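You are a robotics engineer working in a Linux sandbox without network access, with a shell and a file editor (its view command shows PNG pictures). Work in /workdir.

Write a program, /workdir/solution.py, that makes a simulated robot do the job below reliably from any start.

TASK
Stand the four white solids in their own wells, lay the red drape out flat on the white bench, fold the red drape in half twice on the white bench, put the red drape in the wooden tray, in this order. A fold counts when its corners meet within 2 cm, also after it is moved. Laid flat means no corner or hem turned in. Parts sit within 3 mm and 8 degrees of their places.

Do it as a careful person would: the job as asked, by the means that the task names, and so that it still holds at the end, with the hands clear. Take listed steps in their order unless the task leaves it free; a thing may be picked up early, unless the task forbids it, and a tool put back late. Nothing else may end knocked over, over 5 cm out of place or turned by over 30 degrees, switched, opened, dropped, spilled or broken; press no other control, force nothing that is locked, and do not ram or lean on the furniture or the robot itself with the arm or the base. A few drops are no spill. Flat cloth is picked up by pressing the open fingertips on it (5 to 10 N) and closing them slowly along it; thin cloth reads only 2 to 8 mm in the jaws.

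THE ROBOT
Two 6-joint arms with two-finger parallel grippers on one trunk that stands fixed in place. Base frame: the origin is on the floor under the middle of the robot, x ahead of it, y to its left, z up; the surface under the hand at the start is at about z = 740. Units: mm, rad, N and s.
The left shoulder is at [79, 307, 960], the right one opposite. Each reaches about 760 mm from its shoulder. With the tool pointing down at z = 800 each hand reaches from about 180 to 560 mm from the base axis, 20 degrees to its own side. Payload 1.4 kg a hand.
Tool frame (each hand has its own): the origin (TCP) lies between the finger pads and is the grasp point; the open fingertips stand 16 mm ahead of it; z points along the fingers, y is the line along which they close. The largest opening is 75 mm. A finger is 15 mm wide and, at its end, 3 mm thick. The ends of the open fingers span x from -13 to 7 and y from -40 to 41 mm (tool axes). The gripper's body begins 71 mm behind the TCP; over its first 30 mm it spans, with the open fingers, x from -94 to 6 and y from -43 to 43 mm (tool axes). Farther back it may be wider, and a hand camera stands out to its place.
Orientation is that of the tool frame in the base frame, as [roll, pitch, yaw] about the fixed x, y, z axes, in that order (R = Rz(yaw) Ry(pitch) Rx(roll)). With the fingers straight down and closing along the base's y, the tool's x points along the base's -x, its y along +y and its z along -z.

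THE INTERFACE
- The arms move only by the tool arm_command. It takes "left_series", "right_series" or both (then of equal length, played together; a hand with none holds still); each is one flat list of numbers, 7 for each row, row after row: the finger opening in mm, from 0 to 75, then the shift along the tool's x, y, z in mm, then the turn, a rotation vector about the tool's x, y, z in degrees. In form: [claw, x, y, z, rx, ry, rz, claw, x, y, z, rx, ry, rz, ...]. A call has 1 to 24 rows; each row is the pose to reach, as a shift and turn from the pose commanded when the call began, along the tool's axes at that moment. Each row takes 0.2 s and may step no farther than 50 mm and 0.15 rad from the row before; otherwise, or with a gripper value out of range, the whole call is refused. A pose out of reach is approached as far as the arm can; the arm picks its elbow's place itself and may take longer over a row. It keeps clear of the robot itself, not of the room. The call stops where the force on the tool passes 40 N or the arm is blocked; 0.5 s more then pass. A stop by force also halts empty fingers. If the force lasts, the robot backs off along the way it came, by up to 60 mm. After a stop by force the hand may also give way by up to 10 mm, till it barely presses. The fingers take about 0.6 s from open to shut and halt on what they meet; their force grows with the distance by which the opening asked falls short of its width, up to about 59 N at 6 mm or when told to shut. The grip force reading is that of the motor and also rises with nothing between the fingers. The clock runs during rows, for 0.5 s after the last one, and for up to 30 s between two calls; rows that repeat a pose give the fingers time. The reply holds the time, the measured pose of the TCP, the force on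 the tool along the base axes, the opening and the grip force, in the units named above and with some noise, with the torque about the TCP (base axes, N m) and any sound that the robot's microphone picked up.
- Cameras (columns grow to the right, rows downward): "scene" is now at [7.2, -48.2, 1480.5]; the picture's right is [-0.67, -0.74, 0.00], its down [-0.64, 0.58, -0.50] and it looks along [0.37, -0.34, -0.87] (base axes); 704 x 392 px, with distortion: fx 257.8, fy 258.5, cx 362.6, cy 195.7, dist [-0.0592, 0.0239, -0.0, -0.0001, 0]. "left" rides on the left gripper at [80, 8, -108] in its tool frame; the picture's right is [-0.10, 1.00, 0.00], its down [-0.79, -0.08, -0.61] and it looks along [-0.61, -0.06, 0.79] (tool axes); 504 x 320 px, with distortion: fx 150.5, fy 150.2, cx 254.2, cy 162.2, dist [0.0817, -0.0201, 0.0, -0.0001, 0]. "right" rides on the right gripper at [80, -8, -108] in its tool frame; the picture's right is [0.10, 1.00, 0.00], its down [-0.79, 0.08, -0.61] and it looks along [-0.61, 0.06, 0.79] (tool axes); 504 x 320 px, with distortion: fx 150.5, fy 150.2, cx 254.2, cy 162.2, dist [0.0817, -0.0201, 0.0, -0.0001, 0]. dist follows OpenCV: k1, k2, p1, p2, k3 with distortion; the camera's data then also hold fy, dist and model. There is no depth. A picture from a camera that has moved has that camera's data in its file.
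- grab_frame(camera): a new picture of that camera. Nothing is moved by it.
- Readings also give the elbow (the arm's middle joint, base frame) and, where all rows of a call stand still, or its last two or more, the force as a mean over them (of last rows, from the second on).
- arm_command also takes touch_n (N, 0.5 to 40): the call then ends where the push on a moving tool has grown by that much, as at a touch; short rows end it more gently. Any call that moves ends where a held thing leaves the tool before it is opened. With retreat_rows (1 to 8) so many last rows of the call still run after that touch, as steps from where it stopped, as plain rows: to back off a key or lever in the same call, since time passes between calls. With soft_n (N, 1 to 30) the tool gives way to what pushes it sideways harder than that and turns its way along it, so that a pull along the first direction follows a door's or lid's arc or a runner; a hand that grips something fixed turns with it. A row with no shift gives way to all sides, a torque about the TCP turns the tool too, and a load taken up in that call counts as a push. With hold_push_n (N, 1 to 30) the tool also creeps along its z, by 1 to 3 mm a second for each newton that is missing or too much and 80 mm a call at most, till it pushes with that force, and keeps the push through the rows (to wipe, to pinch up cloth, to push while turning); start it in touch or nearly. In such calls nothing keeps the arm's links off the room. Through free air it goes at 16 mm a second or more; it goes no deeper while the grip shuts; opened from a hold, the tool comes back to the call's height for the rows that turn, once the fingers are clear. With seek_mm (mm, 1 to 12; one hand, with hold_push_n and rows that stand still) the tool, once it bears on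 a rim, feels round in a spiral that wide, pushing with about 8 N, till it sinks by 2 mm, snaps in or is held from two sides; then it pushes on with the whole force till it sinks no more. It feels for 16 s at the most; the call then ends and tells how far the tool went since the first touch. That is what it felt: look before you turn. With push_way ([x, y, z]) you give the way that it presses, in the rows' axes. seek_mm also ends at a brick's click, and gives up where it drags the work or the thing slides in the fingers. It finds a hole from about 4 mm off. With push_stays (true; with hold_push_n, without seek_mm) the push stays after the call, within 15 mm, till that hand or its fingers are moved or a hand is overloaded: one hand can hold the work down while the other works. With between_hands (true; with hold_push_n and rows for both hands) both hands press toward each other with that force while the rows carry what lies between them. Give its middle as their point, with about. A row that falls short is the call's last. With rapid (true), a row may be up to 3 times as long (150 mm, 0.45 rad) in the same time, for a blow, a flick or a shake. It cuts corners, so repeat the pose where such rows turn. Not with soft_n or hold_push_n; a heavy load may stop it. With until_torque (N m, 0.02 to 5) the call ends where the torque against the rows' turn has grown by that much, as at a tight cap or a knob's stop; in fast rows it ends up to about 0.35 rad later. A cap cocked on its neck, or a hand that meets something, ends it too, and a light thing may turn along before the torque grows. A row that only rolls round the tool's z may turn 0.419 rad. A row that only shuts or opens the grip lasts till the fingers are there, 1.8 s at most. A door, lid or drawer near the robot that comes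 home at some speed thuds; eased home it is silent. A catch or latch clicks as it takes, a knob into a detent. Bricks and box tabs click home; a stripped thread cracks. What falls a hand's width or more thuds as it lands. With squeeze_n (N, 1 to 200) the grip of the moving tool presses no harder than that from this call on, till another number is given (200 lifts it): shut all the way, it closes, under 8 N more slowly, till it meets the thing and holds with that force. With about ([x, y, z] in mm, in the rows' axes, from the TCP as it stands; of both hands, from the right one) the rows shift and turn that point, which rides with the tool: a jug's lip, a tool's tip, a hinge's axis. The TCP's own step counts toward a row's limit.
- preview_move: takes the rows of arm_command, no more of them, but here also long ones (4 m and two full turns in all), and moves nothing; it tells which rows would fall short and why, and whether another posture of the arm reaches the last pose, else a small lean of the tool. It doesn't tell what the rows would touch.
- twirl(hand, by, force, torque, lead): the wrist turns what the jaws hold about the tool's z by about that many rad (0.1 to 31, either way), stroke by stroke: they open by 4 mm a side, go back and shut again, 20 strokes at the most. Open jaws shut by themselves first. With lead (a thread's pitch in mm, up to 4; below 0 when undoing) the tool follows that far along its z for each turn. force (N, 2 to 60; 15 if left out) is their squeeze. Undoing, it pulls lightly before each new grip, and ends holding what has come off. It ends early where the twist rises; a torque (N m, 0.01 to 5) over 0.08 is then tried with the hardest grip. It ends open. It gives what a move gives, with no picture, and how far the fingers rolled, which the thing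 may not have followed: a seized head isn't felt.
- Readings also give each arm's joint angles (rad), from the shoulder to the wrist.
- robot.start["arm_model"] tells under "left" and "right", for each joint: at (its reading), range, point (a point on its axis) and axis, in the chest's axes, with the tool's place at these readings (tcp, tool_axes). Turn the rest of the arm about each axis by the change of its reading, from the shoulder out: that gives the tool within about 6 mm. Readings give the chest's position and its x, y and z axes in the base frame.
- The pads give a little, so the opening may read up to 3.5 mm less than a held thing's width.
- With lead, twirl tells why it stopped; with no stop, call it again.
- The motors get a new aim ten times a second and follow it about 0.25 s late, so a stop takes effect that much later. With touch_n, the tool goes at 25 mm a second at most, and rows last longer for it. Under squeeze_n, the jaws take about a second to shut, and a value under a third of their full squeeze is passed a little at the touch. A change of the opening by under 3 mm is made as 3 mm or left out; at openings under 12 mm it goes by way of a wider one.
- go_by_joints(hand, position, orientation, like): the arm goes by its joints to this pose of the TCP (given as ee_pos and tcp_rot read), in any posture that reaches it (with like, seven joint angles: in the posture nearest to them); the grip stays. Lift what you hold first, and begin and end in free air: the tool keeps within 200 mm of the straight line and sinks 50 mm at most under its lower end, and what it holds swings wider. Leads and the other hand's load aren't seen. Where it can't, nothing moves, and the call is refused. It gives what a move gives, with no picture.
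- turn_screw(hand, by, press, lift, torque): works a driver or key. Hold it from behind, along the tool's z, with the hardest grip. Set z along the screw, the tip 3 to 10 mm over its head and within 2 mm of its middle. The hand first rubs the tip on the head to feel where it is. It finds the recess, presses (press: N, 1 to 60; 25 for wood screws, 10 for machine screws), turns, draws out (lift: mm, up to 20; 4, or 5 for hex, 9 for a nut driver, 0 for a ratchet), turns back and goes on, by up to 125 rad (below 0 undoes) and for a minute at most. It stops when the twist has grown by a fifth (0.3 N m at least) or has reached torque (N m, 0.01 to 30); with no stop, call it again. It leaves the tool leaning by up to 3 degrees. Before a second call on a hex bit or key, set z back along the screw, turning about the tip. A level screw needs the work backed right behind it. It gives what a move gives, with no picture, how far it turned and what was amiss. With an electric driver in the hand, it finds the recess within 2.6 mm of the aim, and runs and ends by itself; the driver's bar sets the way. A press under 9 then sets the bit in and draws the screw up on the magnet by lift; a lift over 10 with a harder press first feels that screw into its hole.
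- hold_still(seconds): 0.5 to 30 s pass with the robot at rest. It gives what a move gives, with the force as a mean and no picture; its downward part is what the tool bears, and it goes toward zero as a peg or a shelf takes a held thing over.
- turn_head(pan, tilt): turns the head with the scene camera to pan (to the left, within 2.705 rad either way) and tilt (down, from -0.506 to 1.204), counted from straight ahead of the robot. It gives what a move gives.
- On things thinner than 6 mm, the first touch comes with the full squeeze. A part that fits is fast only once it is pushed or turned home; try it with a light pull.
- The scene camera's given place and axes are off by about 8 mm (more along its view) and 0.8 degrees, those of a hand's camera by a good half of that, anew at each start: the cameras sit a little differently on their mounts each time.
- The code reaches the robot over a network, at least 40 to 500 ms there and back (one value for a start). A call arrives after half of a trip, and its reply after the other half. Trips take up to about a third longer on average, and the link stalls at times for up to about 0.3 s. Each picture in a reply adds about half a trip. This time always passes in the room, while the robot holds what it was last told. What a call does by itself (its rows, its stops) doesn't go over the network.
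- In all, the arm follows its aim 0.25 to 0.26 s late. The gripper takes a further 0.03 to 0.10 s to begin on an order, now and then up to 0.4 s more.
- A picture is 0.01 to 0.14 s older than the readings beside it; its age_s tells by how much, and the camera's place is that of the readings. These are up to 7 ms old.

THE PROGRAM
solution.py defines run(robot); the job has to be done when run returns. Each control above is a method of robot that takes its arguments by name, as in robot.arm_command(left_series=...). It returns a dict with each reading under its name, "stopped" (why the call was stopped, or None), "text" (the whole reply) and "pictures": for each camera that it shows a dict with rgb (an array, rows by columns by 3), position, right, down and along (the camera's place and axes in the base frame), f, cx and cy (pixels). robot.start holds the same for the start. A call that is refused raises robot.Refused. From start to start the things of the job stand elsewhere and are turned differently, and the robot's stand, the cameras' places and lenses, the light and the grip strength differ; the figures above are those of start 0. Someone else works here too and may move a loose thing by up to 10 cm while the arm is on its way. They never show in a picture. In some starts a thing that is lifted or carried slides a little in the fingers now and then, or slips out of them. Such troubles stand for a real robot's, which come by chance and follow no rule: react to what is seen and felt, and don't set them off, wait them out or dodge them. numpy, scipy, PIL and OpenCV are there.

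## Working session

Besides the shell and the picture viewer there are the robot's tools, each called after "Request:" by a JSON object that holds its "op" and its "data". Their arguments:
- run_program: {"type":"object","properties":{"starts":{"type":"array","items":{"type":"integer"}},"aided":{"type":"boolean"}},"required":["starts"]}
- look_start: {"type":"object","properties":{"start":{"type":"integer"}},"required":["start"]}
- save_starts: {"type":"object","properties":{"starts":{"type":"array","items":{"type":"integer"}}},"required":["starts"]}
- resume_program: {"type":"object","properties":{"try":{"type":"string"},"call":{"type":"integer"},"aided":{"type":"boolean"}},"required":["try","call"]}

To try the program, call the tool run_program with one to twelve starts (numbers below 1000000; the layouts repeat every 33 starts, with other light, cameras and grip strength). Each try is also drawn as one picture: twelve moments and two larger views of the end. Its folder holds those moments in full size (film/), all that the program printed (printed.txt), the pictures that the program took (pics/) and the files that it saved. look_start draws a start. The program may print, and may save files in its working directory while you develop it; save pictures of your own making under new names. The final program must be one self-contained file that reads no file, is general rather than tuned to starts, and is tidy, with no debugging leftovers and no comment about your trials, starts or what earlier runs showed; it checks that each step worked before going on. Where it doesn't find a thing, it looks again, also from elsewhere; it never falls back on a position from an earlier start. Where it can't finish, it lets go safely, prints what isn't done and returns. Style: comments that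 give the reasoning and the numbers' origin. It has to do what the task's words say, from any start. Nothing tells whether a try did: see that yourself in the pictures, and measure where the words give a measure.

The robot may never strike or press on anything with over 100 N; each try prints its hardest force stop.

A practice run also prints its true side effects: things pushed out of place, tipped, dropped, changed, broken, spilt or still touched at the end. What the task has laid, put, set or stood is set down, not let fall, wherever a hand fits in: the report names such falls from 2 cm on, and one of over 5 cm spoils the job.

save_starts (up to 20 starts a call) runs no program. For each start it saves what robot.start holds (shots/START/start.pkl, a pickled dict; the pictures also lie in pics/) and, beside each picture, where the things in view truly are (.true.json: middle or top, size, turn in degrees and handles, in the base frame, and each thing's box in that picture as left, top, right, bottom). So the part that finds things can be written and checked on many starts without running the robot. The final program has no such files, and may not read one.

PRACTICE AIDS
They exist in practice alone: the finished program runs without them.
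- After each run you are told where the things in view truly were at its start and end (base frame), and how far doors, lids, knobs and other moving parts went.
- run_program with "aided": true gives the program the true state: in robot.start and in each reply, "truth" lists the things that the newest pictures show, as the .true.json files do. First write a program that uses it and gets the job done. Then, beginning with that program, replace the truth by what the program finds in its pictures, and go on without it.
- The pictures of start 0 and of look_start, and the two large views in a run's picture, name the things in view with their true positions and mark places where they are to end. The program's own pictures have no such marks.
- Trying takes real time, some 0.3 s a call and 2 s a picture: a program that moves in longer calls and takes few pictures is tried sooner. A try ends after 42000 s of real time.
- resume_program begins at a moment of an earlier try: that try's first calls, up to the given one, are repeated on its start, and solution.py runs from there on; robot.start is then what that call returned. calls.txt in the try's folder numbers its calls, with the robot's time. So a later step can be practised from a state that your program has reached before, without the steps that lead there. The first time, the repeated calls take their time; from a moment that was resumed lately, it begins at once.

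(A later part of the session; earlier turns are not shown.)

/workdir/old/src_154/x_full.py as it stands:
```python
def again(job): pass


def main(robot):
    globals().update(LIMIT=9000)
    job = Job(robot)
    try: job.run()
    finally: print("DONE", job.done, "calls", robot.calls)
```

```bash
cd /workdir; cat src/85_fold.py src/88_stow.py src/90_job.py
```

```text
# --------------------------------------------------------- folding the drape

STRIP = Prism("drape", 4, HALF, 0.1, length=DRAPE)
TURNED_STRIP = Prism("drape", 4, DRAPE, 0.1, length=HALF)
PACKET = Prism("drape", 4, HALF, 0.1)  # its x axis points away from the last fold
DABS = 125.0  # from the middle of the once folded drape to the fingertips that slide it
MARGIN = 23.0  # from the free hems to the fingers; farther in, the lower layer lies too firmly to buckle
# The openings down to which the fingers gather, and their push. The lower of two layers needs
# over 7 N to buckle, and once it has, so much would draw a second fold in.
GATHER = (36.0, 13.0), (20.0, 5.0)
HELD_AT = HALF + 6  # the height of the fingertips at which the lifted halves hang just clear


def crowding(cell, sheet, tray):
    """A cost for the room that a sheet lacks."""
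    corners = sheet.place(sheet.corners)
    lacks = [ROOM - room_round(sheet, [cell.holder]), ROOM / 2 - room_round(sheet, [cell.board]),
             ROOM - room_round(sheet, [tray]), ROOM - cell.edge_gap(corners).min(), 205 - corners[:, 0].min()]
    return np.square(np.maximum(lacks, 0) / 8).sum()


def side_middles(sheet):
    return sheet.p + np.outer((1, -1), sheet.depths[0] * sheet.R[:, 1])


def check_fold(quad, width, most=14.0):
    """Layers that don't cover each other show as an outline that is too large, or not square."""
    sides("fold1" if width > HALF else "fold2")  # dev
    excess = abs(quad.lengths - [HALF - 2, width - 1, HALF - 2, width - 1])
    print("   check %.0f" % max(excess.max(), quad.blunt.max(), quad.waves.max()))  # dev
    if max(excess.max(), quad.blunt.max(), quad.waves.max()) > most:
        raise Failed("the corners of the fold do not meet")


class Folding:
    """The third step: two folds.

    Each time, both hands lift the middle line. The halves fall together by their weight, and
    are drawn onto the bench as one. The corners are never pinched, so they stay flat.
    """

    def __init__(self, hands, site):
        self.cell, self.hands, self.site = hands.cell, hands, site
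        self.yaw = site.yaw  # across the first fold

    def quad(self, yaw):
        return Quad(Outline(self.cell.glance()), yaw)

    def lift(self, yaw, goal):
        """Lift the middle line, which lies across yaw, over the far side of goal; gives its length when taut."""
        hands = self.hands
        span = norm(fingertips(self.cell.left.goal) - fingertips(self.cell.right.goal))
        hands.raise_both(120, rest=0)
        hands.carry(hands.abreast(goal, span, (150, HELD_AT)), rz(goal.yaw - yaw), step=20)
        return hands.stretch(span + 30)

    def leave(self, goal):
        """Let go of the fold, and look at what has been laid."""
        self.hands.release(-goal.R[:, 0], 24, np.outer((-20, -45), goal.R[:, 0]) + 12 * UP)
        quad = self.quad(goal.yaw)
        show(quad.outline.view, [], "folded"); trace(self.cell, "folded", goal, False); keep(self.cell, site=(self.site.p, self.site.R), yaw=goal.yaw)  # dev
        return quad

    def first(self):
        cell, hands, quad = self.cell, self.hands, self.quad(self.site.yaw)
        strips = [STRIP.at([x, self.site.p[1] + y, BENCH_Z], self.site.R)
                  for x, y in itertools.product(range(410, 451, 10), range(-100, 101, 10))]
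        goal = min(strips, key=lambda strip: (
            crowding(cell, strip, cell.tray) + (strip.p[1] / 200) ** 2 + (strip.p[0] - 420) ** 2 / 900))
        span = self.lift(self.gather(quad, Pleat.margin), goal)
        hands.carry(hands.abreast(goal, span, (150, HELD_AT)), step=10, rest=4)
        trace(cell, "hang", goal, False)  # dev
        # The way down begins shallow, so that a corner that hangs ahead is brushed back, not run over.
        hands.carry(hands.abreast(goal, span, (135, 186), (55, 152), (-42, 42), (-62, 20), (-105, 20)),
                    tilted(-goal.R[:, 0], 45), step=16)
        check_fold(self.leave(goal), DRAPE)

    def can_halve(self, left, right):
        return self.hands.pair(*zip(middle_pleats(left, right, (Pleat.margin, MARGIN))))

    def turned_places(self, quad):
        """Where both hands get at the middle of the once folded drape side by side, the best first."""
        def cost(sheet):
            halfway = sheet.at((sheet.p + quad.p) / 2, rz((sheet.yaw + heading(quad.out[0])) / 2))
            return (sum(crowding(self.cell, place, self.cell.tray) for place in (sheet, halfway))
                    + np.square([norm(sheet.p - quad.p) / 80, (sheet.yaw - 0.5) / 0.25, max(0, sheet.p[1] - 40) / 70]).sum())

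        places = [TURNED_STRIP.at([x, quad.p[1] + y, BENCH_Z], rz(np.radians(yaw))) for x, y, yaw in itertools.product(
            range(380, 461, 20), range(-120, 121, 20), range(0, 46, 5))]
        # It comes to lie a little off its aim.
        for aside, sheet in itertools.product((25, 10), sorted(places, key=cost)[:150]):
            if all(self.can_halve(*side_middles(sheet.at(sheet.p + [12, y, 0], rz(sheet.yaw + turn))))
                   for y, turn in itertools.product((aside, -aside), (0.1, 0.0))):
                yield sheet

    def second(self):
        """Turn the once folded drape till both hands get at its middle, and halve it."""
        for _ in range(4):
            quad = self.quad(self.yaw)
            along = unit(quad.middles[0] - quad.middles[2])
            if self.yaw != self.site.yaw and self.can_halve(*quad.middles[1::2]):
                return self.finish(heading(along))
            goal = next(self.turned_places(quad), None)
            if not goal:
                break
            print("   turned", goal.p[:2], round(np.degrees(goal.yaw)))  # dev
            self.hands.draw(quad.outline, quad.p + np.outer((DABS, -DABS), along), goal.p, goal.yaw - heading(along))
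            self.yaw = goal.yaw - np.pi / 2
            keep(self.cell, site=(self.site.p, self.site.R), yaw=goal.yaw)  # dev
        raise Failed("there is no room for the second fold")

    def off_middle(self, quad, pleats):
        """How far along their way the true middle of each side lies from the pleats on it.

        The head's camera and a hand disagree by some 3 mm, so each hand also looks at the ends of its side.
        """
        hands, way = self.hands, pleats[0].way
        inward, offs, shifts = np.outer((1, -1), unit(pleats[1].p - pleats[0].p)), np.zeros(2), ([], [])
        for sign in 1, -1:
            hands.hover(hands.pair(*([MiddlePleat(pleat.inner + sign * far * way, way, far / 200) for far in (100, 50, 0)]
                                     for pleat in pleats)))
            for i, arm in enumerate(self.cell.arms):
                view, end = self.cell.look(arm), pleats[i].p + sign * quad.lengths[2 * i] / 2 * way - 8 * inward[i]
                show(view, [], "end" + view.camera.name[0], [[end]], 1)  # dev
                afar = quad.outline.edge(end, sign * way, inward[i]) or 0.0
                offs[i] += sign * afar / 2
                # A slanting view takes an edge that stands up for one that lies farther off.
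                if unit(view.p - end)[2] > 0.6 and view.red.mean() > 0.05:
                    near = Outline(view).edge(end, sign * way, inward[i])
                    shifts[i].extend([] if near is None else [sign * (near - afar)])
        print("   ends", offs, *map(np.array, shifts))  # dev
        return offs + [np.mean(shift or 0) for shift in shifts]

    def gather(self, quad, margin):
        """Pleat the middle line of a quad; gives the yaw across it."""
        cell, hands = self.cell, self.hands
        pleats = middle_pleats(*quad.middles[::2], (Pleat.margin, margin))
        grips, way = hands.pair(*zip(pleats)), pleats[0].way
        if not grips:
            raise Failed("the middle of the drape is out of reach")
        trace(cell, "before", STRIP.at(at_height(quad.p, BENCH_Z), rz(heading(way))), False)  # dev
        # The cloth kinks every 17 mm, and the ridge only forms at the middle kink if the fingers stand within 6 mm of it.
        grips = [Grip(grip.arm, MiddlePleat(grip.pinch.inner + off * way, way), grip.yaw, grip.lean)
                 for grip, off in zip(grips, self.off_middle(quad, pleats))]
        hands.approach(grips, quad.outline)
        self.raise_ridge(grips)
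        self.raise_ridge([grip for grip in grips if grip.arm.width < EMPTY])
        return heading(way)

    def raise_ridge(self, grips):
        """Gather the cloth under the fingers; they are lifted off it for the last of their way."""
        cell, arms = self.cell, [grip.arm for grip in grips]
        if not grips:
            return
        self.hands.press(grips, GATHER[0][1], within=1.6)
        trace(cell, "pressed", look=False)  # dev
        for opening, force in GATHER:
            cell.stay(arms, 3, push=-force * UP, claw=opening, rest=1)
        cell.play({arm: arm.line(arm.goal[0] + 1.5 * UP, rows=2) for arm in arms})
        cell.stay(arms, 2, claw=0.0)
        trace(cell, "shut", look=False)  # dev
        self.hands.held.update({grip.arm: grip for grip in grips})
        cell.play({arm: arm.line(arm.goal[0] + 14 * UP, step=7) for arm in arms})

    def finish(self, yaw):
        cell, hands, quad = self.cell, self.hands, self.quad(yaw)
        packets = [PACKET.at([x, y, BENCH_Z], rz(np.radians(turn)))
                   for x, y, turn in itertools.product(range(380, 421, 10), range(-240, 101, 20), range(0, 26, 5))]
        # Off to the right, the hands hold the drape more upright if it faces the robot.
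        goal = min(packets, key=lambda packet: (
            sum(crowding(cell, packet.at(packet.place(x * level(0))), cell.tray) for x in (-30, 120))
            + np.square([packet.p[1] / 100, (packet.p[0] - 380) / 25, (packet.yaw + packet.p[1] / 800) / 0.15]).sum()))
        print("   packet", goal.p[:2], round(np.degrees(goal.yaw)))  # dev
        # Four layers hang fanned out by some 40 mm, the less from a slack fold and from hands that lean the way they go.
        span = self.lift(self.gather(quad, MARGIN), goal) - 10
        hands.carry(hands.abreast(goal, span, (170, HELD_AT + 10)), tilted(-goal.R[:, 0], 45), step=14, rest=0)
        x = next((x for x in (240, 220, 200) if hands.can_hold(hands.abreast(goal, span, (x, HELD_AT)))), 180)
        hands.carry(hands.abreast(goal, span, (x, HELD_AT + 10), (x, HELD_AT)), step=14, rest=5)
        print("   from", x); trace(cell, "hang", goal, False)  # dev
        # The lowest layer lands with a belly, of which a drag over the bench takes out a third of its length.
        descent = np.array([(-10, 182), (-60, 168), (-120, 156), (-260, 36), (-275, 20)]) + (x, 0)
        hands.carry(hands.abreast(goal, span, *descent, (-105, 20)), step=16)
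        check_fold(self.leave(goal), HALF)
        return goal.yaw
# --------------------------------------------------------- stowing the drape

BERTH = TRAY.across / 2 + 60 + HALF / 2  # from the tray's middle to the packet's; the slanted fingers need the 60 mm
TRAY_FLOOR = 5.0
OVER_RIM = 48.0  # the tray's rim is 28 mm high
DRAWN_TO = -66.0  # where the fingertips end on the tray's axis, when the packet is in its middle
SCOOPED = 30.0  # how far the lower fingers slide, from 17 mm before the packet's outline


def lip_grips(hands, ends, kind=Scoop, tray=None):
    """Grips on the two pleats by which the last fold was made, given the fold's ends; they still stand up as lips."""
    return hands.pair(*zip(middle_pleats(*ends, (Pleat.margin, MARGIN), kind)), tray=tray)


class Stowing:
    """The last step: both hands draw the packet by its last fold over the tray's rim.

    Hung up, it would fall apart, and drawn by one hand, its top layer creeps. The hands only work
    side by side toward the robot, so the packet is slid away and the tray is shifted in front of it.
    """

    def __init__(self, hands, yaw):
        self.cell, self.hands, self.yaw = hands.cell, hands, yaw
        self.in_vain = []  # where the packet has been lined up and could not be gripped

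    def quad(self, yaw):
        quad = Quad(Outline(self.cell.glance()), yaw)
        self.yaw = heading(quad.middles[3] - quad.middles[1])
        return quad

    def faced(self, tray, yaw):
        """The tray's frame on the bench, with the axis that is nearest to yaw as its x."""
        return tray.at(at_height(tray.p, BENCH_Z), rz(yaw + wrap(tray.yaw - yaw, np.pi / 2)))

    def is_workable(self, frame, tray):
        """Whether both hands get at the packet before a tray that stands so, and at the tray's near side."""
        lip = BERTH - HALF / 2
        stations = (lip + 20, -10, Scoop), (lip + 20, 20, Scoop), (lip - 4, -20, Scoop), (DRAWN_TO + 10, 0, MiddlePleat)
        return all(lip_grips(self.hands, frame.place(np.array([[x, y + HALF / 2, 0], [x, y - HALF / 2, 0]])), kind, tray)
                   for x, y, kind in stations)

    def plan(self, start):
        """Where the tray and the holder are to stand, and where the packet is to lie."""
        cell, plans = self.cell, []
        for x, y, yaw in itertools.product(range(315, 391, 15), range(-400, 101, 25), np.radians(range(-20, 31, 5))):
            turn = wrap(yaw - cell.tray.yaw, np.pi / 2)
            tray = cell.tray.at([x, y, cell.tray.p[2]], rz(turn) @ cell.tray.R)
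            packet = PACKET.at(at_height(tray.p + BERTH * level(yaw), BENCH_Z), rz(yaw))
            reach = norm((near_hem(packet) - [arm.shoulder for arm in cell.arms])[:, :2]).max()
            cost = ((norm(tray.p - cell.tray.p) + norm(packet.p - start.p)) / 150 + abs(turn) / 0.5
                    + crowding(cell, packet, tray) + 3 * pinched(x - 310, 25) + 3 * pinched(LAY_REACH - reach, 70)
                    + 10 * sum(norm(packet.p - p) < 40 for p in self.in_vain))
            plans += [(cost, tray, packet)] * bool(cost < np.inf)
        for _, tray, packet in sorted(plans, key=first):
            way = [packet.at(packet.p + t * (start.p - packet.p), rz(packet.yaw + t * (start.yaw - packet.yaw)))
                   for t in (0.0, 0.25, 0.5, 0.75)]
            cell.heap = cell.heap.at(at_height(packet.p, cell.heap.p[2]), packet.R)  # by the time the tray moves
            if (all(room_round(thing, way) > 10 for thing in (cell.tray, cell.board))
                    and cell.edge_gap(packet.place(packet.corners)).min() > 10 and can_slide(cell, cell.tray, tray)
                    and self.is_workable(self.faced(tray, packet.yaw), tray) and cell.shift_plan(cell.tray, tray)[0] > 0):
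                holder = nearest_place(cell, cell.holder, 120,
                                       lambda goal: room_round(goal, way) > ROOM / (1 + 2 * (goal is cell.holder)))
                if holder:
                    print("   berth", tray.p[:2], packet.p[:2], round(np.degrees(packet.yaw)), (holder.p - cell.holder.p)[:2])  # dev
                    return tray, holder, packet
        raise Failed("there is no room to draw the drape into the tray")

    def line_up(self, quad):
        cell, (tray, holder, packet) = self.cell, self.plan(PACKET.at(quad.p, rz(self.yaw)))
        cell.shift(cell.holder, holder)
        if norm(packet.p - quad.p) > 15 or abs(packet.yaw - self.yaw) > 0.1:
            self.hands.slide(quad.outline, quad.p, packet.p, packet.yaw - self.yaw)
            quad = self.quad(packet.yaw)
        if norm(packet.p - quad.p) < 30 and abs(packet.yaw - self.yaw) < 0.2:
            cell.shift(cell.tray, tray.at(tray.p + (quad.p - packet.p) * [1, 1, 0]))

    def pull(self, quad, grips, frame):
        cell, hands = self.cell, self.hands
        hands.approach(grips, quad.outline)
        trace(cell, "over", frame, False)  # dev
        hands.scoop(grips, SCOOPED)
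        trace(cell, "clasped", frame, cell.right)  # dev
        span, axis = norm(grips[0].pinch.p - grips[1].pinch.p), frame.R[:, 0]
        hands.carry({grip.arm: [grip.pinch.p + 5 * axis + 20 * UP, grip.pinch.p - 8 * axis + 38 * UP] for grip in grips}, step=10, rest=0)
        trace(cell, "lifted", frame, False)  # dev
        hands.carry(hands.abreast(frame, span, (140, OVER_RIM), (DRAWN_TO + 40, OVER_RIM - 6), (DRAWN_TO, TRAY_FLOOR + 20)),
                    rz(frame.yaw - self.yaw), step=14)
        trace(cell, "drawn", frame, False)  # dev
        self.yaw = frame.yaw
        hands.release(-axis, 26, [-14 * axis + 18 * UP])

    def run(self):
        cell, centred = self.cell, False
        for _ in range(9):
            quad = self.quad(self.yaw)
            frame = self.faced(cell.tray, self.yaw)
            ahead, aside, _ = (quad.p - frame.p) @ frame.R
            show(quad.outline.view, [cell.tray], "stow"); trace(cell, "stow", frame, False); print("   ahead %.0f aside %.0f turn %.2f" % (ahead, aside, self.yaw - frame.yaw)); keep(cell, site=(SHEET.p, SHEET.R), yaw=self.yaw)  # dev
            if max(abs(ahead), abs(aside)) < TRAY.across / 2:
                if centred or abs((quad.outline.points - frame.p) @ frame.R)[:, :2].max() < TRAY.across / 2:
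                    return check_fold(quad, HALF, 18.0)
                # Some of it lies on the rim.
                self.hands.slide(quad.outline, quad.p, frame.p, frame.yaw - self.yaw)
                centred = True
                continue
            if -15 < ahead - BERTH < 25 and abs(aside) < 25 and abs(self.yaw - frame.yaw) < 0.2:
                grips = lip_grips(self.hands, quad.corners[1:3])
                if grips:
                    self.pull(quad, grips, frame)
                    continue
                self.in_vain.append(quad.p)
            self.line_up(quad)
        raise Failed("the drape would not lie within the tray")
# -------------------------------------------------------------------- the job

STEPS = ["stand the solids in their wells", "lay the drape out flat", "fold the drape twice",
         "put the drape in the tray"]
ATTEMPTS = 5


class Job:
    """The steps in their order, each begun again when it goes wrong."""

    def __init__(self, robot):
        self.cell = Cell(robot)
        self.hands = Hands(self.cell)
        self.seating, self.spreading = Seating(self.cell), Spreading(self.hands)
        self.done = 0  # how many of the steps

    def persist(self, step):
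        """Run a step, and again as long as it fails before it has disturbed the drape."""
        for _ in range(3):
            try:
                return step()
            except Moved as trouble:
                print(f"Looking again: {trouble}.")
                self.hands.give_up(self.spreading.site)
        raise Failed("the drape could not be gripped")

    def drape(self):
        for _ in range(ATTEMPTS):
            self.done = 1
            self.spreading.run()
            try:
                self.done, folding = 2, Folding(self.hands, self.spreading.site)
                sides("flat")  # dev
                self.persist(folding.first)
                stowing = Stowing(self.hands, self.persist(folding.second))
                self.done = 3
                self.persist(stowing.run)
                self.done = 4
                sides("end"); again(self)  # dev
                return
            except Failed as trouble:
                print(f"Laying the drape out again: {trouble}.")
                self.hands.give_up(self.spreading.site)
                self.spreading.folded, self.spreading.by_hem = True, 0
        raise Failed("the drape did not come out right in any attempt")

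    def work(self):
        self.cell.survey()
        self.seating.run()
        print("SEATED call", SPY[0].calls, "real %.0f" % (time.time() - T0)); keep(self.cell)  # dev
        self.drape()

    def free_hands(self):
        """After a step has been given up: let go of what is still held, and stand clear."""
        if any(arm.claw == 0 for arm in self.cell.arms):
            self.hands.give_up(self.spreading.site)
        self.cell.park(self.cell.arms)

    def put_back(self, thing):
        """Slide the tray or the holder back to where it stood, or up to 25 mm short of it if that is easier."""
        cell, home = self.cell, self.cell.homes.get(thing and thing.name)
        if not home:
            return
        cell.glance()
        for short in 25, 10, 0:
            print("   from home", thing.name, (thing.p - home.p)[:2], round(np.degrees(wrap(thing.yaw - home.yaw))))  # dev
            if norm(thing.p - home.p) < 36 and abs(wrap(thing.yaw - home.yaw)) < 0.35:
                break
            goals = [home] + [home.at(home.p + short * level(way)) for way in np.arange(8) * np.pi / 4]
            cell.shift(thing, max(goals, key=lambda goal: min(cell.shift_plan(thing, goal)[0], 0.4)
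                                  - 0.05 * (goal is not home) + can_slide(cell, thing, goal)))
            if thing is cell.holder and self.done:
                self.seating.finish()

    def run(self):
        cell = self.cell
        for part in (self.work, self.free_hands, lambda: self.put_back(cell.tray),
                     lambda: self.put_back(cell.holder), self.free_hands):
            try:
                part()
            except (Failed, cell.robot.Refused) as trouble:
                print(f"Giving this up: {trouble}.")
                print(traceback.format_exc())  # dev
        print("Not done: " + "; ".join(STEPS[self.done:]) + "." if self.done < len(STEPS) else "All steps are done.")


def run(robot):
    Job(robot).run()
```

```bash
cd /workdir && cat src/x_dev.py src/x_full.py; cat src/00_head.py
```

```text
import os, pickle, time, traceback
np.set_printoptions(precision=1, suppress=True, linewidth=170)
T0, LIMIT = time.time(), 3300
_log = open("log.txt", "w")
_texts = open("texts.txt", "w")
def print(*a):
    _log.write(" ".join(map(str, a)).replace(".0,", ",").replace(".0]", "]") + "\n"); _log.flush()
TRUTH, SPY = {}, []
START = int(os.getcwd().split("start")[-1].split("_")[0]) if "start" in os.getcwd() else -1
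def show(view, things, tag, points=(), scale=2):
    im = cv2.resize(np.clip(view.colour[..., ::-1] * 215, 0, 255).astype(np.uint8), None, fx=scale, fy=scale, interpolation=cv2.INTER_CUBIC)
    sets = [t.place(t.edges(view.p)[0]) for t in things if t] + [np.reshape(p, (-1, 3)) for p in points]
    for P, col in zip(sets, itertools.cycle([(0, 255, 0), (255, 0, 0), (0, 255, 255), (255, 0, 255), (255, 255, 0)])):
        for u in view.project(P):
            if abs(u).max() < 5000: cv2.circle(im, tuple(int(round(16 * ((x + .5) * scale - .5))) for x in u), 16 if len(P) > 8 else 40, col, -1, cv2.LINE_AA, 4)
    name = "dbg_%03d_%s" % (SPY[0].calls, tag); cv2.imwrite(name + ".jpg", im)
    v = copy.copy(view); v.evidence = {}; v.colour = v.colour.astype(np.float16); v.grey = None
    pickle.dump(dict(view={k: x for k, x in v.__dict__.items() if k != "camera"}, things=[(t.name, t.p, t.R) for t in things if t], points=points, truth=dict(TRUTH)), open(name + ".pkl", "wb"))
def miss(solid):
    t = next((t for n, t in TRUTH.items() if n.endswith(solid.name) and "centre" in t), None)
    return t and "vs truth %s tilt %.0f/%d" % (solid.p - t["centre"], np.degrees(np.arccos(min(1, solid.R[2, 2]))), t["tilt"])
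class Spy:
    """Counts calls and keeps the truth."""
    def __init__(self, robot):
        self._r = robot; self.start = robot.start; self.Refused = robot.Refused; self.calls = 0; self.truth = TRUTH; SPY.append(self); self._see(robot.start)
    def _see(self, r):
        self.truth.update({t["name"]: t for t in r.get("truth") or []})
    def __getattr__(self, name):
        f = getattr(self._r, name)
        def call(**kw):
            if time.time() - T0 > LIMIT: raise TimeoutError("dev limit")
            self.calls += 1; r = f(**kw); self._see(r)
            _texts.write("%d %s %r\n" % (self.calls, name, {k: v for k, v in r.items() if k in ("text", "stopped")})); _texts.flush()
            return r
        return call
def run(robot):
    try: main(Spy(robot))
    except Exception: print(traceback.format_exc())
    print("real %.0f cpu %.0f" % (time.time() - T0, time.process_time()))
def drape(tag=""):
    d = TRUTH.get("red drape")
    if d: print("DRAPE", tag, d["own_corners"], "open", d["lies_open"], "top", d["top_z"], "call", SPY[0].calls, "real %.0f" % (time.time() - T0))
def keep(cell, **more):
    g = cell.first_glance, cell.robot, cell.reply; cell.first_glance = cell.robot = cell.reply = None
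    def plain(o):
        if isinstance(o, (Arm, Camera, Prism)): return {k: v for k, v in o.__dict__.items() if k != "arm"}
    pickle.dump(dict(arms=[plain(a) for a in cell.arms], cams=[plain(c) for c in cell.cameras.values()], things={k: plain(getattr(cell, k)) for k in ("holder", "tray", "board", "bench")},
                     solids={k: (s.p, s.R) for k, s in cell.solids.items()}, seated=cell.seated, homes={k: (s.p, s.R) for k, s in cell.homes.items()}, more=more), open("keep_%03d.pkl" % SPY[0].calls, "wb"))
    cell.first_glance, cell.robot, cell.reply = g
def restore(robot, run, call):
    d = pickle.load(open("/workdir/runs/%s/keep_%03d.pkl" % (run, call), "rb")); robot.calls = call
    robot.start = dict(pickle.load(open("/workdir/shots/0/start.pkl", "rb")), **{k: v for k, v in robot.start.items() if k != "pictures"})
    c = Cell(robot)
    for o, s in zip(c.arms + list(c.cameras.values()), d["arms"] + d["cams"]): o.__dict__.update(s)
    for k, s in d["things"].items(): o = copy.copy(HOLDER); o.__dict__.update(s); setattr(c, k, o)
    shapes = {s.name: s for s in SOLIDS + [HOLDER, TRAY]}
    c.solids = {k: shapes[k].at(*v) for k, v in d["solids"].items()}; c.homes = {k: shapes[k].at(*v) for k, v in d["homes"].items()}; c.seated = d["seated"]
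    return c, d["more"]
def own(): return np.array(TRUTH["red drape"]["own_corners"], float) * [1, 1, 0] + BENCH_Z * UP
def variant():
    v = open("/tmp/variants").read().split("\n"); open("/tmp/variants", "w").write("\n".join(v[1:])); print("VARIANT", v[0]); return eval("dict(%s)" % v[0])
def tips(cell): print("     tips", *[fingertips(a.pose) for a in cell.arms if a.claw == 0], [a.width for a in cell.arms if a.claw == 0])
def is_corner(p): return "red drape" in TRUTH and "".join(str(i) for i, d in enumerate(norm(own() - p)) if d < 25)
def gaps(n, R):
    """Where the corners lie from the lowest one, in axes R (x toward the free hems)."""
    if "red drape" not in TRUTH: return
    o = np.array(TRUTH["red drape"]["own_corners"], float) @ R
    if n == 1:
        o = o[np.argsort(-o[:, 1])]; pairs = [p[np.argsort(p[:, 2])] for p in (o[:2], o[2:])]
        print("GAPS1", *[(p[1] - p[0]).round() for p in pairs], "worst %.0f" % max(norm(p[1] - p[0]) for p in pairs))
    else:
        o = o[np.argsort(o[:, 2])]; print("GAPS%d" % n, *(o[1:] - o[0]).round(), "worst %.0f xy %.0f" % (cdist(o, o).max(), cdist(o[:, :2], o[:, :2]).max()))
def inframe(cell, f):
    if "red drape" in TRUTH: print("   FRAME corners", *((np.array(TRUTH["red drape"]["own_corners"]) - f.p) @ f.R).round(), "tips", *[((fingertips(a.pose) - f.p) @ f.R).round() for a in cell.arms if a.claw == 0])
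def layers(spine):
    if "red drape" in TRUTH:
        o = np.array(TRUTH["red drape"]["own_corners"], float) @ rz(heading(-spine))
        print("GAPS3", *(o - o.mean(0)).round(), "worst %.0f" % cdist(o, o).max())
FRAME = []
def trace(cell, tag, frame=None, look=None):
    """Corners in their own order, in a frame."""
    if frame is not None: FRAME[:] = [frame]
    if "red drape" not in TRUTH: return
    f = FRAME[0]
    if look is not False: show(cell.look(*([look] if look else [])), [], tag)
    o = (np.array(TRUTH["red drape"]["own_corners"], float) - f.p) @ f.R
    s = lambda v: ",".join("%d" % round(x) for x in v)
    print("T", tag, "x", s(o[:, 0]), "y", s(o[:, 1]), "z", s(o[:, 2]), "top %d" % (TRUTH["red drape"]["top_z"] - 740), *["tip %s w%.1f" % (s((fingertips(a.pose) - f.p) @ f.R), a.width) for a in cell.arms if a.pose[0][2] < 800 or a.claw == 0],
          "WORST %d" % cdist(o, o).max() if cdist(o, o).max() < 100 else "")
def sides(tag):
    if "red drape" not in TRUTH: return
    d = TRUTH["red drape"]; o = np.array(d["own_corners"], float); s = norm(o - np.roll(o, -1, 0))
    v = np.append(s, norm(o[:2] - o[2:])).round() if "flat" in tag else np.sort(s)[:2].round() if tag == "fold1" else round(cdist(o, o).max())
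    print("RESULT", tag, v, "z", o[:, 2] - 740, "top", d["top_z"] - 740, "open", d["lies_open"], "call", SPY[0].calls, "real %.0f" % (time.time() - T0))
def unseated(cell):
    """Practice without the first step: the solids on the board are obstacles."""
    if not cell.seated:
        for s in SOLIDS:
            t = next((t for n, t in TRUTH.items() if n.endswith(s.name) and "centre" in t), None)
            if t: cell.solids[s.name] = s.at(np.array(t["centre"], float))
def close_up(hands, quad):
    try: close_up1(hands, quad)
    except Exception as e: print("close_up", repr(e))
def close_up1(hands, quad):
    """Pictures of the packet's far right corner."""
    cell = hands.cell; spot = quad.corners[3] - 25 * (quad.out[2] + quad.out[3])
    grips = hands.grips(cell.right, dabs(spot, quad.out[3]))
    if grips:
        g = max(grips, key=lambda g: g.R[:, 0] @ unit(quad.corners[3] - quad.p) + g.merit)
        cell.travel(g.arm, *g.pose(LIFT), claw=75.0, rest=0); cell.move(g.arm, *g.pose(22), step=20, rest=3)
        show(cell.look(g.arm), [], "close", [quad.corners]); cell.move(g.arm, *g.pose(LIFT), rest=0)
def again(job): pass


def main(robot):
    globals().update(LIMIT=8400)
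    job = Job(robot)
    try: job.run()
    finally: print("DONE", job.done, "calls", robot.calls)
"""Seat four solids in their wells, then spread, fold and stow a drape."""
import copy
import itertools
import re

import cv2
import numpy as np
from scipy.optimize import least_squares
from scipy.spatial.distance import cdist
from scipy.spatial.transform import Rotation

BENCH_Z = 740.0
UP = np.array([0.0, 0.0, 1.0])


class Failed(Exception):
    """A step could not be done; the text says why."""


class Stopped(Failed):
    """A move ended before its last row."""


class Moved(Failed):
    """A thing is not where it was seen, or was not gripped; nothing is spoilt yet."""


def rx(a):
    c, s = np.cos(a), np.sin(a)
    return np.array([[1, 0, 0], [0, c, -s], [0, s, c]])


def ry(a):
    c, s = np.cos(a), np.sin(a)
    return np.array([[c, 0, s], [0, 1, 0], [-s, 0, c]])


def rz(a):
    c, s = np.cos(a), np.sin(a)
    return np.array([[c, -s, 0], [s, c, 0], [0, 0, 1]])


def turn_matrix(vector):
    return cv2.Rodrigues(np.asarray(vector, float))[0]


def turn_vector(matrix):
    return cv2.Rodrigues(np.asarray(matrix, float))[0].ravel()


def norm(v):
    return np.linalg.norm(v, axis=-1)


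def unit(v):
    v = np.asarray(v, float)
    return v / np.maximum(norm(v), 1e-9)[..., None]


def heading(v):
    return np.arctan2(v[1], v[0])


def level(angle):
    """The level unit vector with that heading."""
    return np.array([np.cos(angle), np.sin(angle), 0.0])


def wrap(angle, period=2 * np.pi):
    return (angle + period / 2) % period - period / 2


def at_height(p, z):
    return np.array([p[0], p[1], z], float)


def first(items):
    return items[0]
```

```bash
cd /workdir && for s in 74 72 93 96 80; do echo "=== $s"; awk '/RESULT fold1/{f=1} f' runs/165_start$s/log.txt | awk '/RESULT end|Laying/{print; exit} {print}' | grep -E "^T |RESULT|packet|from|ahead|berth|ends" | cut -c1-190; done
```

```text
=== 74
RESULT fold1 [3. 4.] z [3. 1. 1. 3.] top 13.0 open 0.5 call 335 real 1323
   packet [380.  20.] 0
T before x 193,188,-195,-196 y -100,-99,-100,-102 z 3,1,1,2 top 10 tip -283,498,224 w0.0 tip -663,-387,226 w0.0 
   ends [-0.2  0.5] [ 0.2 -0.1] [-5.5 -2.7]
T pressed x 194,189,-196,-196 y -100,-100,-96,-99 z 3,1,1,2 top 10 tip -1,84,1 w50.4 tip -6,-76,-3 w50.0 
T shut x 171,169,-187,-187 y -104,-104,-93,-94 z 3,1,1,2 top 21 tip -1,84,3 w2.2 tip -8,-76,3 w3.2 
   from 240
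T hang x 250,239,208,202 y -109,-99,-107,-108 z 15,9,9,11 top 202 tip 234,80,190 w2.2 tip 235,-82,191 w3.2 WORST 48
T folded x 69,69,68,38 y -94,-92,-95,-79 z 12,8,8,1 top 15 WORST 36
RESULT fold2 36 z [12.  8.  8.  1.] top 15.0 open 0.26 call 390 real 1639
T stow x 91,91,90,60 y 175,177,174,190 z 12,8,8,1 top 15 WORST 36
   ahead -0 aside 273 turn 0.02
   berth [345. -25.] [641.1   0.9] 5 [0. 0.]
T stow x 382,381,381,351 y -98,-96,-99,-82 z 12,8,8,1 top 16 WORST 36
   ahead 295 aside 3 turn 0.00
T over x 382,381,381,351 y -98,-96,-99,-82 z 12,8,8,1 top 16 WORST 36
T under x 389,389,388,358 y -96,-94,-97,-81 z 12,8,8,1 top 20 tip 228,83,14 w39.2 tip 226,-72,14 w38.9 WORST 36
T clasped x 396,396,396,366 y -93,-91,-95,-78 z 13,8,8,1 top 28 tip 230,84,13 w2.5 tip 227,-72,15 w4.3 WORST 35
T lifted x 353,354,354,325 y -95,-92,-97,-80 z 14,8,8,1 top 54 tip 193,83,38 w2.5 tip 188,-73,36 w4.3 WORST 34
T drawn x 108,110,111,112 y -92,-90,-92,-91 z 11,9,9,6 top 45 tip -64,77,25 w2.5 tip -62,-76,28 w4.3 WORST 6
T stow x 105,108,108,109 y -92,-88,-91,-91 z 11,9,9,6 top 21 WORST 6
   ahead 11 aside 2 turn 0.07
RESULT fold2 7 z [11.  9.  9.  6.] top 21.0 open 0.26 call 439 real 1917
RESULT end 7 z [11.  9.  9.  6.] top 21.0 open 0.26 call 439 real 1917
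=== 72
RESULT fold1 [ 8. 20.] z [ 3.  1.  2. 13.] top 17.0 open 0.5 call 408 real 1987
   packet [380.   0.] 0
T before x 202,195,-199,-183 y -96,-96,-90,-91 z 3,1,2,13 top 16 tip -198,542,226 w0.0 tip -676,-299,224 w0.0 
   ends [-0.8 -0.7] [-1.6] [-2.6  1.4]
T pressed x 201,194,-198,-182 y -98,-97,-91,-92 z 3,1,2,13 top 16 tip -3,87,0 w49.9 tip -2,-80,0 w49.0 
T shut x 182,175,-181,-167 y -105,-106,-100,-95 z 3,1,2,13 top 23 tip -3,85,1 w2.0 tip -3,-79,6 w2.3 
   from 240
T hang x 281,247,214,205 y -119,-117,-109,-104 z 25,21,13,31 top 208 tip 234,80,184 w2.0 tip 240,-83,196 w2.3 WORST 77
T folded x 76,77,72,46 y -107,-106,-106,-95 z 5,1,1,0 top 23 WORST 32
RESULT fold2 33 z [5. 1. 1. 0.] top 23.0 open 0.25 call 463 real 2407
T stow x 84,85,80,54 y 194,195,195,206 z 5,1,1,0 top 23 WORST 32
   ahead -12 aside 291 turn 0.01
   berth [ 345. -100.] [637.7 -48.4] 10 [0. 0.]
T stow x 385,385,381,354 y -94,-93,-93,-81 z 5,1,1,0 top 23 WORST 33
   ahead 294 aside 4 turn -0.00
T over x 385,385,381,354 y -94,-93,-93,-81 z 5,1,1,0 top 23 WORST 33
T under x 392,392,387,362 y -93,-92,-92,-80 z 5,1,1,0 top 24 tip 224,85,17 w38.9 tip 221,-75,12 w38.9 WORST 33
T clasped x 395,401,397,370 y -96,-89,-89,-79 z 5,1,1,0 top 31 tip 224,86,16 w2.5 tip 227,-74,16 w2.2 WORST 32
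T lifted x 352,358,355,328 y -95,-90,-89,-78 z 6,2,1,0 top 55 tip 188,87,41 w2.5 tip 185,-74,38 w2.2 WORST 31
T drawn x 110,107,106,105 y -97,-99,-99,-101 z 11,7,6,6 top 45 tip -64,78,28 w2.5 tip -68,-81,25 w2.2 WORST 8
T stow x 109,107,107,105 y -96,-97,-97,-100 z 11,7,6,6 top 29 WORST 7
   ahead 15 aside -1 turn 0.04
RESULT fold2 8 z [11.  7.  6.  6.] top 29.0 open 0.26 call 512 real 2701
RESULT end 8 z [11.  7.  6.  6.] top 29.0 open 0.26 call 512 real 2701
=== 93
RESULT fold1 [6. 6.] z [5. 1. 3. 4.] top 14.0 open 0.5 call 353 real 1264
   packet [380.  80.] 0
T before x 198,195,-199,-195 y -98,-95,-92,-96 z 5,1,3,4 top 13 tip -316,477,223 w0.0 tip -639,-433,224 w0.0 
   ends [ 0.9 -0.5] [-0.9] [7.1 3. ]
T pressed x 198,195,-196,-192 y -97,-94,-92,-96 z 5,1,3,4 top 12 tip -2,83,0 w50.2 tip 2,-75,2 w50.2 
T shut x 185,183,-174,-172 y -91,-89,-103,-105 z 5,1,3,4 top 22 tip -1,83,3 w2.2 tip 5,-74,8 w2.4 
   from 240
T hang x 264,252,239,205 y -95,-89,-88,-91 z 7,2,1,3 top 199 tip 233,77,191 w2.2 tip 237,-79,188 w2.4 WORST 59
T folded x 65,74,70,24 y -104,-96,-94,-68 z 4,1,1,1 top 27 WORST 57
RESULT fold2 57 z [4. 1. 1. 1.] top 27.0 open 0.27 call 408 real 1591
T stow x 125,136,132,94 y 165,171,174,210 z 4,1,1,1 top 27 WORST 57
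   ahead 58 aside 284 turn -0.24
   berth [345. -50.] [614.4  75.6] 25 [0. 0.]
T stow x 384,394,390,344 y -99,-90,-88,-62 z 4,1,1,1 top 28 WORST 57
   ahead 296 aside 1 turn -0.00
T over x 384,394,390,344 y -99,-90,-88,-62 z 4,1,1,1 top 28 WORST 57
T under x 386,397,392,346 y -100,-91,-89,-63 z 4,1,1,1 top 27 tip 226,81,15 w40.3 tip 222,-72,16 w38.7 WORST 58
T clasped x 398,408,405,357 y -100,-90,-89,-63 z 4,1,1,1 top 28 tip 227,79,15 w2.4 tip 225,-73,14 w4.0 WORST 58
T lifted x 348,362,360,315 y -103,-93,-92,-64 z 5,1,1,1 top 48 tip 189,80,38 w2.2 tip 185,-73,36 w3.1 WORST 55
T drawn x 101,115,115,105 y -97,-83,-83,-91 z 11,7,6,6 top 40 tip -66,74,25 w2.2 tip -68,-77,25 w3.1 WORST 20
T stow x 101,115,115,105 y -97,-83,-83,-91 z 11,7,6,6 top 29 WORST 20
   ahead 9 aside 1 turn 0.03
RESULT fold2 21 z [11.  7.  6.  6.] top 29.0 open 0.27 call 455 real 1882
=== 96
RESULT fold1 [8. 8.] z [1. 1. 8. 1.] top 17.0 open 0.51 call 684 real 3863
   packet [ 380. -160.] 10
T before x 198,196,-195,-191 y -89,-97,-98,-99 z 1,1,8,1 top 16 tip 102,876,225 w0.0 tip -494,117,225 w0.0 
   ends [-0.1  0.1] [] [-1.9  0.3]
T pressed x 195,193,-191,-186 y -88,-96,-100,-101 z 1,1,8,1 top 15 tip 1,85,2 w48.3 tip 0,-73,-1 w49.5 
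T shut x 174,152,-178,-174 y -96,-110,-95,-97 z 1,1,8,1 top 26 tip 2,81,7 w2.8 tip 0,-69,4 w3.0 
   from 240
T hang x 233,231,197,232 y -84,-87,-86,-83 z 4,21,10,4 top 207 tip 237,78,197 w2.8 tip 236,-72,187 w3.0 WORST 36
T folded x 65,52,48,65 y -113,-119,-116,-108 z 2,2,1,1 top 24 WORST 19
RESULT fold2 19 z [2. 2. 1. 1.] top 24.0 open 0.26 call 736 real 4188
T stow x 496,482,480,499 y -118,-115,-111,-113 z 2,2,1,1 top 24 WORST 19
   ahead 476 aside 13 turn -0.64
   berth [ 315. -300.] [ 612.2 -300. ] 0 [0. 0.]
T stow x 391,379,373,391 y -92,-98,-96,-86 z 2,2,1,1 top 24 WORST 20
   ahead 300 aside 1 turn 0.00
T over x 391,379,373,391 y -92,-98,-96,-86 z 2,2,1,1 top 24 WORST 20
T under x 396,384,378,396 y -97,-103,-100,-91 z 2,2,1,1 top 29 tip 237,87,17 w38.9 tip 230,-80,16 w38.6 WORST 20
T clasped x 405,392,387,404 y -95,-102,-99,-89 z 2,2,1,1 top 37 tip 239,85,20 w2.1 tip 231,-80,16 w2.1 WORST 19
T lifted x 365,345,351,368 y -93,-103,-96,-87 z 1,1,1,1 top 56 tip 200,87,36 w2.1 tip 193,-77,42 w2.1 WORST 28
T drawn x 105,88,106,113 y -92,-102,-88,-81 z 8,6,6,11 top 48 tip -58,77,32 w2.1 tip -62,-82,28 w2.1 WORST 33
T stow x 105,88,106,113 y -92,-102,-88,-81 z 8,6,6,10 top 33 WORST 32
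   ahead 14 aside -2 turn 0.05
RESULT fold2 33 z [ 8.  6.  6. 10.] top 33.0 open 0.27 call 788 real 4526
RESULT end 33 z [ 8.  6.  6. 10.] top 33.0 open 0.27 call 788 real 4526
=== 80
RESULT fold1 [4. 5.] z [1. 2. 3. 1.] top 11.0 open 0.5 call 311 real 1164
   packet [380.   0.] 0
T before x 192,197,-199,-199 y -102,-103,-98,-96 z 1,2,3,1 top 6 tip -236,571,225 w0.0 tip -650,-298,225 w0.0 
   ends [-0.7 -0.9] [1.7 3.1] [0.4]
T pressed x 192,197,-199,-199 y -102,-103,-98,-96 z 1,2,3,1 top 6 tip -1,84,-2 w49.9 tip -3,-75,-2 w48.3 
T shut x 170,174,-182,-184 y -104,-104,-96,-94 z 1,2,3,1 top 22 tip -1,85,2 w2.1 tip -4,-73,4 w3.0 
   from 240
T hang x 237,237,209,216 y -106,-108,-108,-103 z 18,19,16,18 top 206 tip 237,79,193 w2.1 tip 237,-77,195 w2.9 WORST 28
T folded x 62,66,50,56 y -113,-111,-115,-112 z 3,3,1,1 top 22 WORST 16
RESULT fold2 17 z [3. 3. 1. 1.] top 22.0 open 0.26 call 361 real 1502
T stow x 117,121,105,111 y 215,217,214,217 z 3,3,1,1 top 22 WORST 16
   ahead 33 aside 320 turn -0.07
   berth [ 345. -225.] [ 624.3 -123.3] 20 [0. 0.]
T stow x 389,393,377,383 y -94,-91,-96,-93 z 3,3,1,1 top 19 WORST 16
   ahead 300 aside 2 turn 0.03
T over x 389,393,377,383 y -94,-91,-96,-93 z 3,3,1,1 top 19 tip 197,85,46 w39.0 WORST 16
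T under x 395,400,384,390 y -95,-94,-98,-94 z 3,3,1,1 top 35 tip 236,87,15 w39.0 tip 237,-78,14 w38.7 WORST 15
T clasped x 390,389,386,391 y -107,-109,-106,-102 z 3,3,1,1 top 36 tip 237,86,15 w2.2 tip 238,-78,14 w4.8 WORST 7
T lifted x 347,345,342,347 y -111,-114,-109,-107 z 3,3,1,1 top 58 tip 199,83,39 w2.2 tip 198,-78,37 w4.8 WORST 7
T drawn x 86,84,107,89 y -109,-111,-94,-102 z 8,8,6,6 top 41 tip -61,80,26 w2.2 tip -68,-80,22 w4.8 WORST 28
T stow x 85,84,106,89 y -107,-110,-93,-101 z 7,8,6,6 top 26 WORST 28
   ahead 13 aside -3 turn -0.02
RESULT fold2 28 z [7. 8. 6. 6.] top 26.0 open 0.26 call 411 real 1788
RESULT end 28 z [7. 8. 6. 6.] top 26.0 open 0.26 call 411 real 1788
```

```bash
cd /workdir && for d in runs/163_start* runs/165_start*; do if grep -q "^T drawn" $d/log.txt; then echo "=== $d"; grep -E "^T (over|clasped|drawn)" $d/log.txt | sed -e 's/^T //' | cut -c1-170; fi; done
```

```text
=== runs/163_start0
over x 384,393,382,391 y -110,-110,-98,-94 z 1,3,1,1 top 23 tip 211,79,50 w38.9 tip 203,-87,46 w38.9 WORST 17
clasped x 386,393,386,395 y -122,-124,-110,-107 z 1,2,1,1 top 32 tip 247,68,26 w1.1 tip 236,-88,11 w2.6 WORST 17
drawn x 85,90,95,98 y -113,-115,-98,-96 z 7,9,6,6 top 47 tip -64,73,38 w1.1 tip -67,-76,20 w2.6 WORST 21
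=== runs/163_start12
over x 391,391,381,392 y -94,-97,-97,-91 z 2,8,1,1 top 21 WORST 12
clasped x 401,394,391,401 y -102,-109,-105,-99 z 2,7,1,1 top 29 tip 239,85,20 w1.9 tip 235,-89,12 w3.0 WORST 13
drawn x 101,94,106,104 y -99,-105,-94,-94 z 7,12,6,6 top 37 tip -61,80,31 w1.9 tip -67,-86,22 w3.0 WORST 17
=== runs/163_start17
over x 376,376,370,375 y -103,-103,-94,-96 z 4,5,1,2 top 21 WORST 11
clasped x 374,368,381,386 y -118,-121,-100,-102 z 4,4,1,2 top 35 tip 228,80,18 w2.0 tip 225,-76,16 w4.4 WORST 26
drawn x 68,65,94,87 y -133,-135,-107,-114 z 9,10,10,9 top 47 tip -62,75,28 w1.7 tip -71,-80,23 w3.1 WORST 40
=== runs/163_start21
over x 387,385,381,375 y -87,-91,-94,-94 z 12,1,1,1 top 27 WORST 17
clasped x 397,396,396,390 y -84,-88,-93,-93 z 11,3,1,1 top 29 tip 235,88,15 w3.1 tip 232,-68,13 w3.9 WORST 15
drawn x 101,99,102,103 y -89,-92,-101,-98 z 18,9,7,7 top 45 tip -62,73,28 w3.1 tip -64,-74,28 w3.9 WORST 16
=== runs/163_start22
over x 379,380,382,371 y -95,-91,-93,-96 z 6,2,1,1 top 19 tip 190,82,46 w38.9 WORST 11
clasped x 387,390,392,381 y -105,-99,-100,-103 z 6,2,1,1 top 29 tip 232,82,14 w2.5 tip 225,-78,13 w9.4 WORST 11
drawn x 90,100,104,105 y -108,-99,-101,-99 z 10,7,6,6 top 44 tip -61,80,26 w2.5 tip -68,-79,26 w9.0 WORST 17
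=== runs/163_start25
over x 387,389,376,384 y -89,-91,-98,-92 z 2,3,1,1 top 17 WORST 14
clasped x 400,399,395,402 y -99,-103,-104,-98 z 2,2,1,1 top 29 tip 237,85,15 w2.2 tip 234,-72,18 w5.2 WORST 9
drawn x 100,99,105,105 y -106,-111,-108,-106 z 8,8,6,7 top 43 tip -65,78,26 w2.2 tip -64,-78,26 w5.2 WORST 7
=== runs/163_start26
over x 390,391,375,386 y -102,-105,-107,-105 z 1,2,1,1 top 18 WORST 17
clasped x 416,419,402,413 y -93,-95,-99,-97 z 2,2,1,1 top 28 tip 241,76,14 w2.5 tip 241,-75,17 w2.9 WORST 17
drawn x 112,115,109,109 y -85,-86,-92,-92 z 8,9,6,7 top 41 tip -65,75,24 w2.5 tip -65,-75,26 w2.9 WORST 9
=== runs/163_start29
over x 391,391,381,388 y -93,-93,-93,-88 z 6,7,1,3 top 17 WORST 11
clasped x 395,397,392,399 y -107,-106,-100,-96 z 5,6,1,2 top 31 tip 233,81,19 w1.9 tip 231,-75,12 w3.2 WORST 11
drawn x 96,100,106,104 y -114,-113,-105,-104 z 9,10,6,7 top 49 tip -62,73,29 w1.9 tip -62,-78,27 w3.2 WORST 13
=== runs/165_start72
over x 385,385,381,354 y -94,-93,-93,-81 z 5,1,1,0 top 23 WORST 33
clasped x 395,401,397,370 y -96,-89,-89,-79 z 5,1,1,0 top 31 tip 224,86,16 w2.5 tip 227,-74,16 w2.2 WORST 32
drawn x 110,107,106,105 y -97,-99,-99,-101 z 11,7,6,6 top 45 tip -64,78,28 w2.5 tip -68,-81,25 w2.2 WORST 8
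=== runs/165_start73
over x 388,382,389,392 y -101,-100,-100,-96 z 9,1,6,6 top 19 tip 200,90,49 w39.2 WORST 11
clasped x 399,391,399,402 y -103,-101,-101,-97 z 8,1,6,5 top 28 tip 234,83,17 w4.0 tip 227,-76,15 w2.9 WORST 11
drawn x 109,107,108,110 y -97,-95,-97,-93 z 13,9,11,11 top 37 tip -66,76,29 w4.0 tip -67,-79,24 w2.9 WORST 5
=== runs/165_start74
over x 382,381,381,351 y -98,-96,-99,-82 z 12,8,8,1 top 16 WORST 36
clasped x 396,396,396,366 y -93,-91,-95,-78 z 13,8,8,1 top 28 tip 230,84,13 w2.5 tip 227,-72,15 w4.3 WORST 35
drawn x 108,110,111,112 y -92,-90,-92,-91 z 11,9,9,6 top 45 tip -64,77,25 w2.5 tip -62,-76,28 w4.3 WORST 6
=== runs/165_start80
over x 389,393,377,383 y -94,-91,-96,-93 z 3,3,1,1 top 19 tip 197,85,46 w39.0 WORST 16
clasped x 390,389,386,391 y -107,-109,-106,-102 z 3,3,1,1 top 36 tip 237,86,15 w2.2 tip 238,-78,14 w4.8 WORST 7
drawn x 86,84,107,89 y -109,-111,-94,-102 z 8,8,6,6 top 41 tip -61,80,26 w2.2 tip -68,-80,22 w4.8 WORST 28
=== runs/165_start82
over x 398,398,387,395 y -93,-92,-94,-93 z 1,1,1,3 top 15 tip 209,89,49 w38.4 WORST 11
clasped x 408,407,396,404 y -96,-95,-96,-97 z 1,1,1,3 top 28 tip 241,81,19 w2.4 tip 235,-77,15 w10.5 WORST 12
drawn x 118,120,114,102 y -89,-89,-89,-97 z 8,7,6,8 top 38 tip -60,72,33 w2.4 tip -66,-79,25 w10.5 WORST 19
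=== runs/165_start84
over x 377,376,383,384 y -99,-91,-97,-97 z 1,16,6,1 top 16 WORST 17
clasped x 389,386,395,396 y -105,-98,-102,-104 z 1,16,6,1 top 28 tip 236,84,16 w2.1 tip 229,-74,16 w3.2 WORST 18
drawn x 95,82,90,95 y -111,-107,-111,-112 z 6,21,11,6 top 39 tip -64,77,27 w2.1 tip -72,-79,21 w3.2 WORST 19
=== runs/165_start90
over x 385,394,396,394 y -99,-99,-97,-94 z 1,6,6,1 top 15 tip 206,85,48 w39.0 WORST 12
clasped x 391,400,402,401 y -97,-97,-95,-91 z 1,6,5,1 top 32 tip 243,78,26 w1.9 tip 236,-82,12 w5.0 WORST 12
drawn x 100,100,102,102 y -111,-98,-96,-107 z 6,11,11,7 top 40 tip -62,76,34 w1.9 tip -66,-79,23 w5.0 WORST 15
=== runs/165_start93
over x 384,394,390,344 y -99,-90,-88,-62 z 4,1,1,1 top 28 WORST 57
clasped x 398,408,405,357 y -100,-90,-89,-63 z 4,1,1,1 top 28 tip 227,79,15 w2.4 tip 225,-73,14 w4.0 WORST 58
drawn x 101,115,115,105 y -97,-83,-83,-91 z 11,7,6,6 top 40 tip -66,74,25 w2.2 tip -68,-77,25 w3.1 WORST 20
=== runs/165_start96
over x 391,379,373,391 y -92,-98,-96,-86 z 2,2,1,1 top 24 WORST 20
clasped x 405,392,387,404 y -95,-102,-99,-89 z 2,2,1,1 top 37 tip 239,85,20 w2.1 tip 231,-80,16 w2.1 WORST 19
drawn x 105,88,106,113 y -92,-102,-88,-81 z 8,6,6,11 top 48 tip -58,77,32 w2.1 tip -62,-82,28 w2.1 WORST 33
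=== runs/165_start97
over x 378,389,391,387 y -91,-91,-83,-86 z 1,6,5,1 top 18 tip 196,-76,47 w38.8 WORST 16
clasped x 389,396,400,399 y -98,-102,-95,-94 z 1,6,5,3 top 30 tip 232,84,17 w2.0 tip 231,-76,13 w4.0 WORST 12
drawn x 105,99,103,104 y -101,-109,-103,-102 z 6,11,10,7 top 45 tip -63,80,28 w2.0 tip -62,-82,25 w3.8 WORST 11
```

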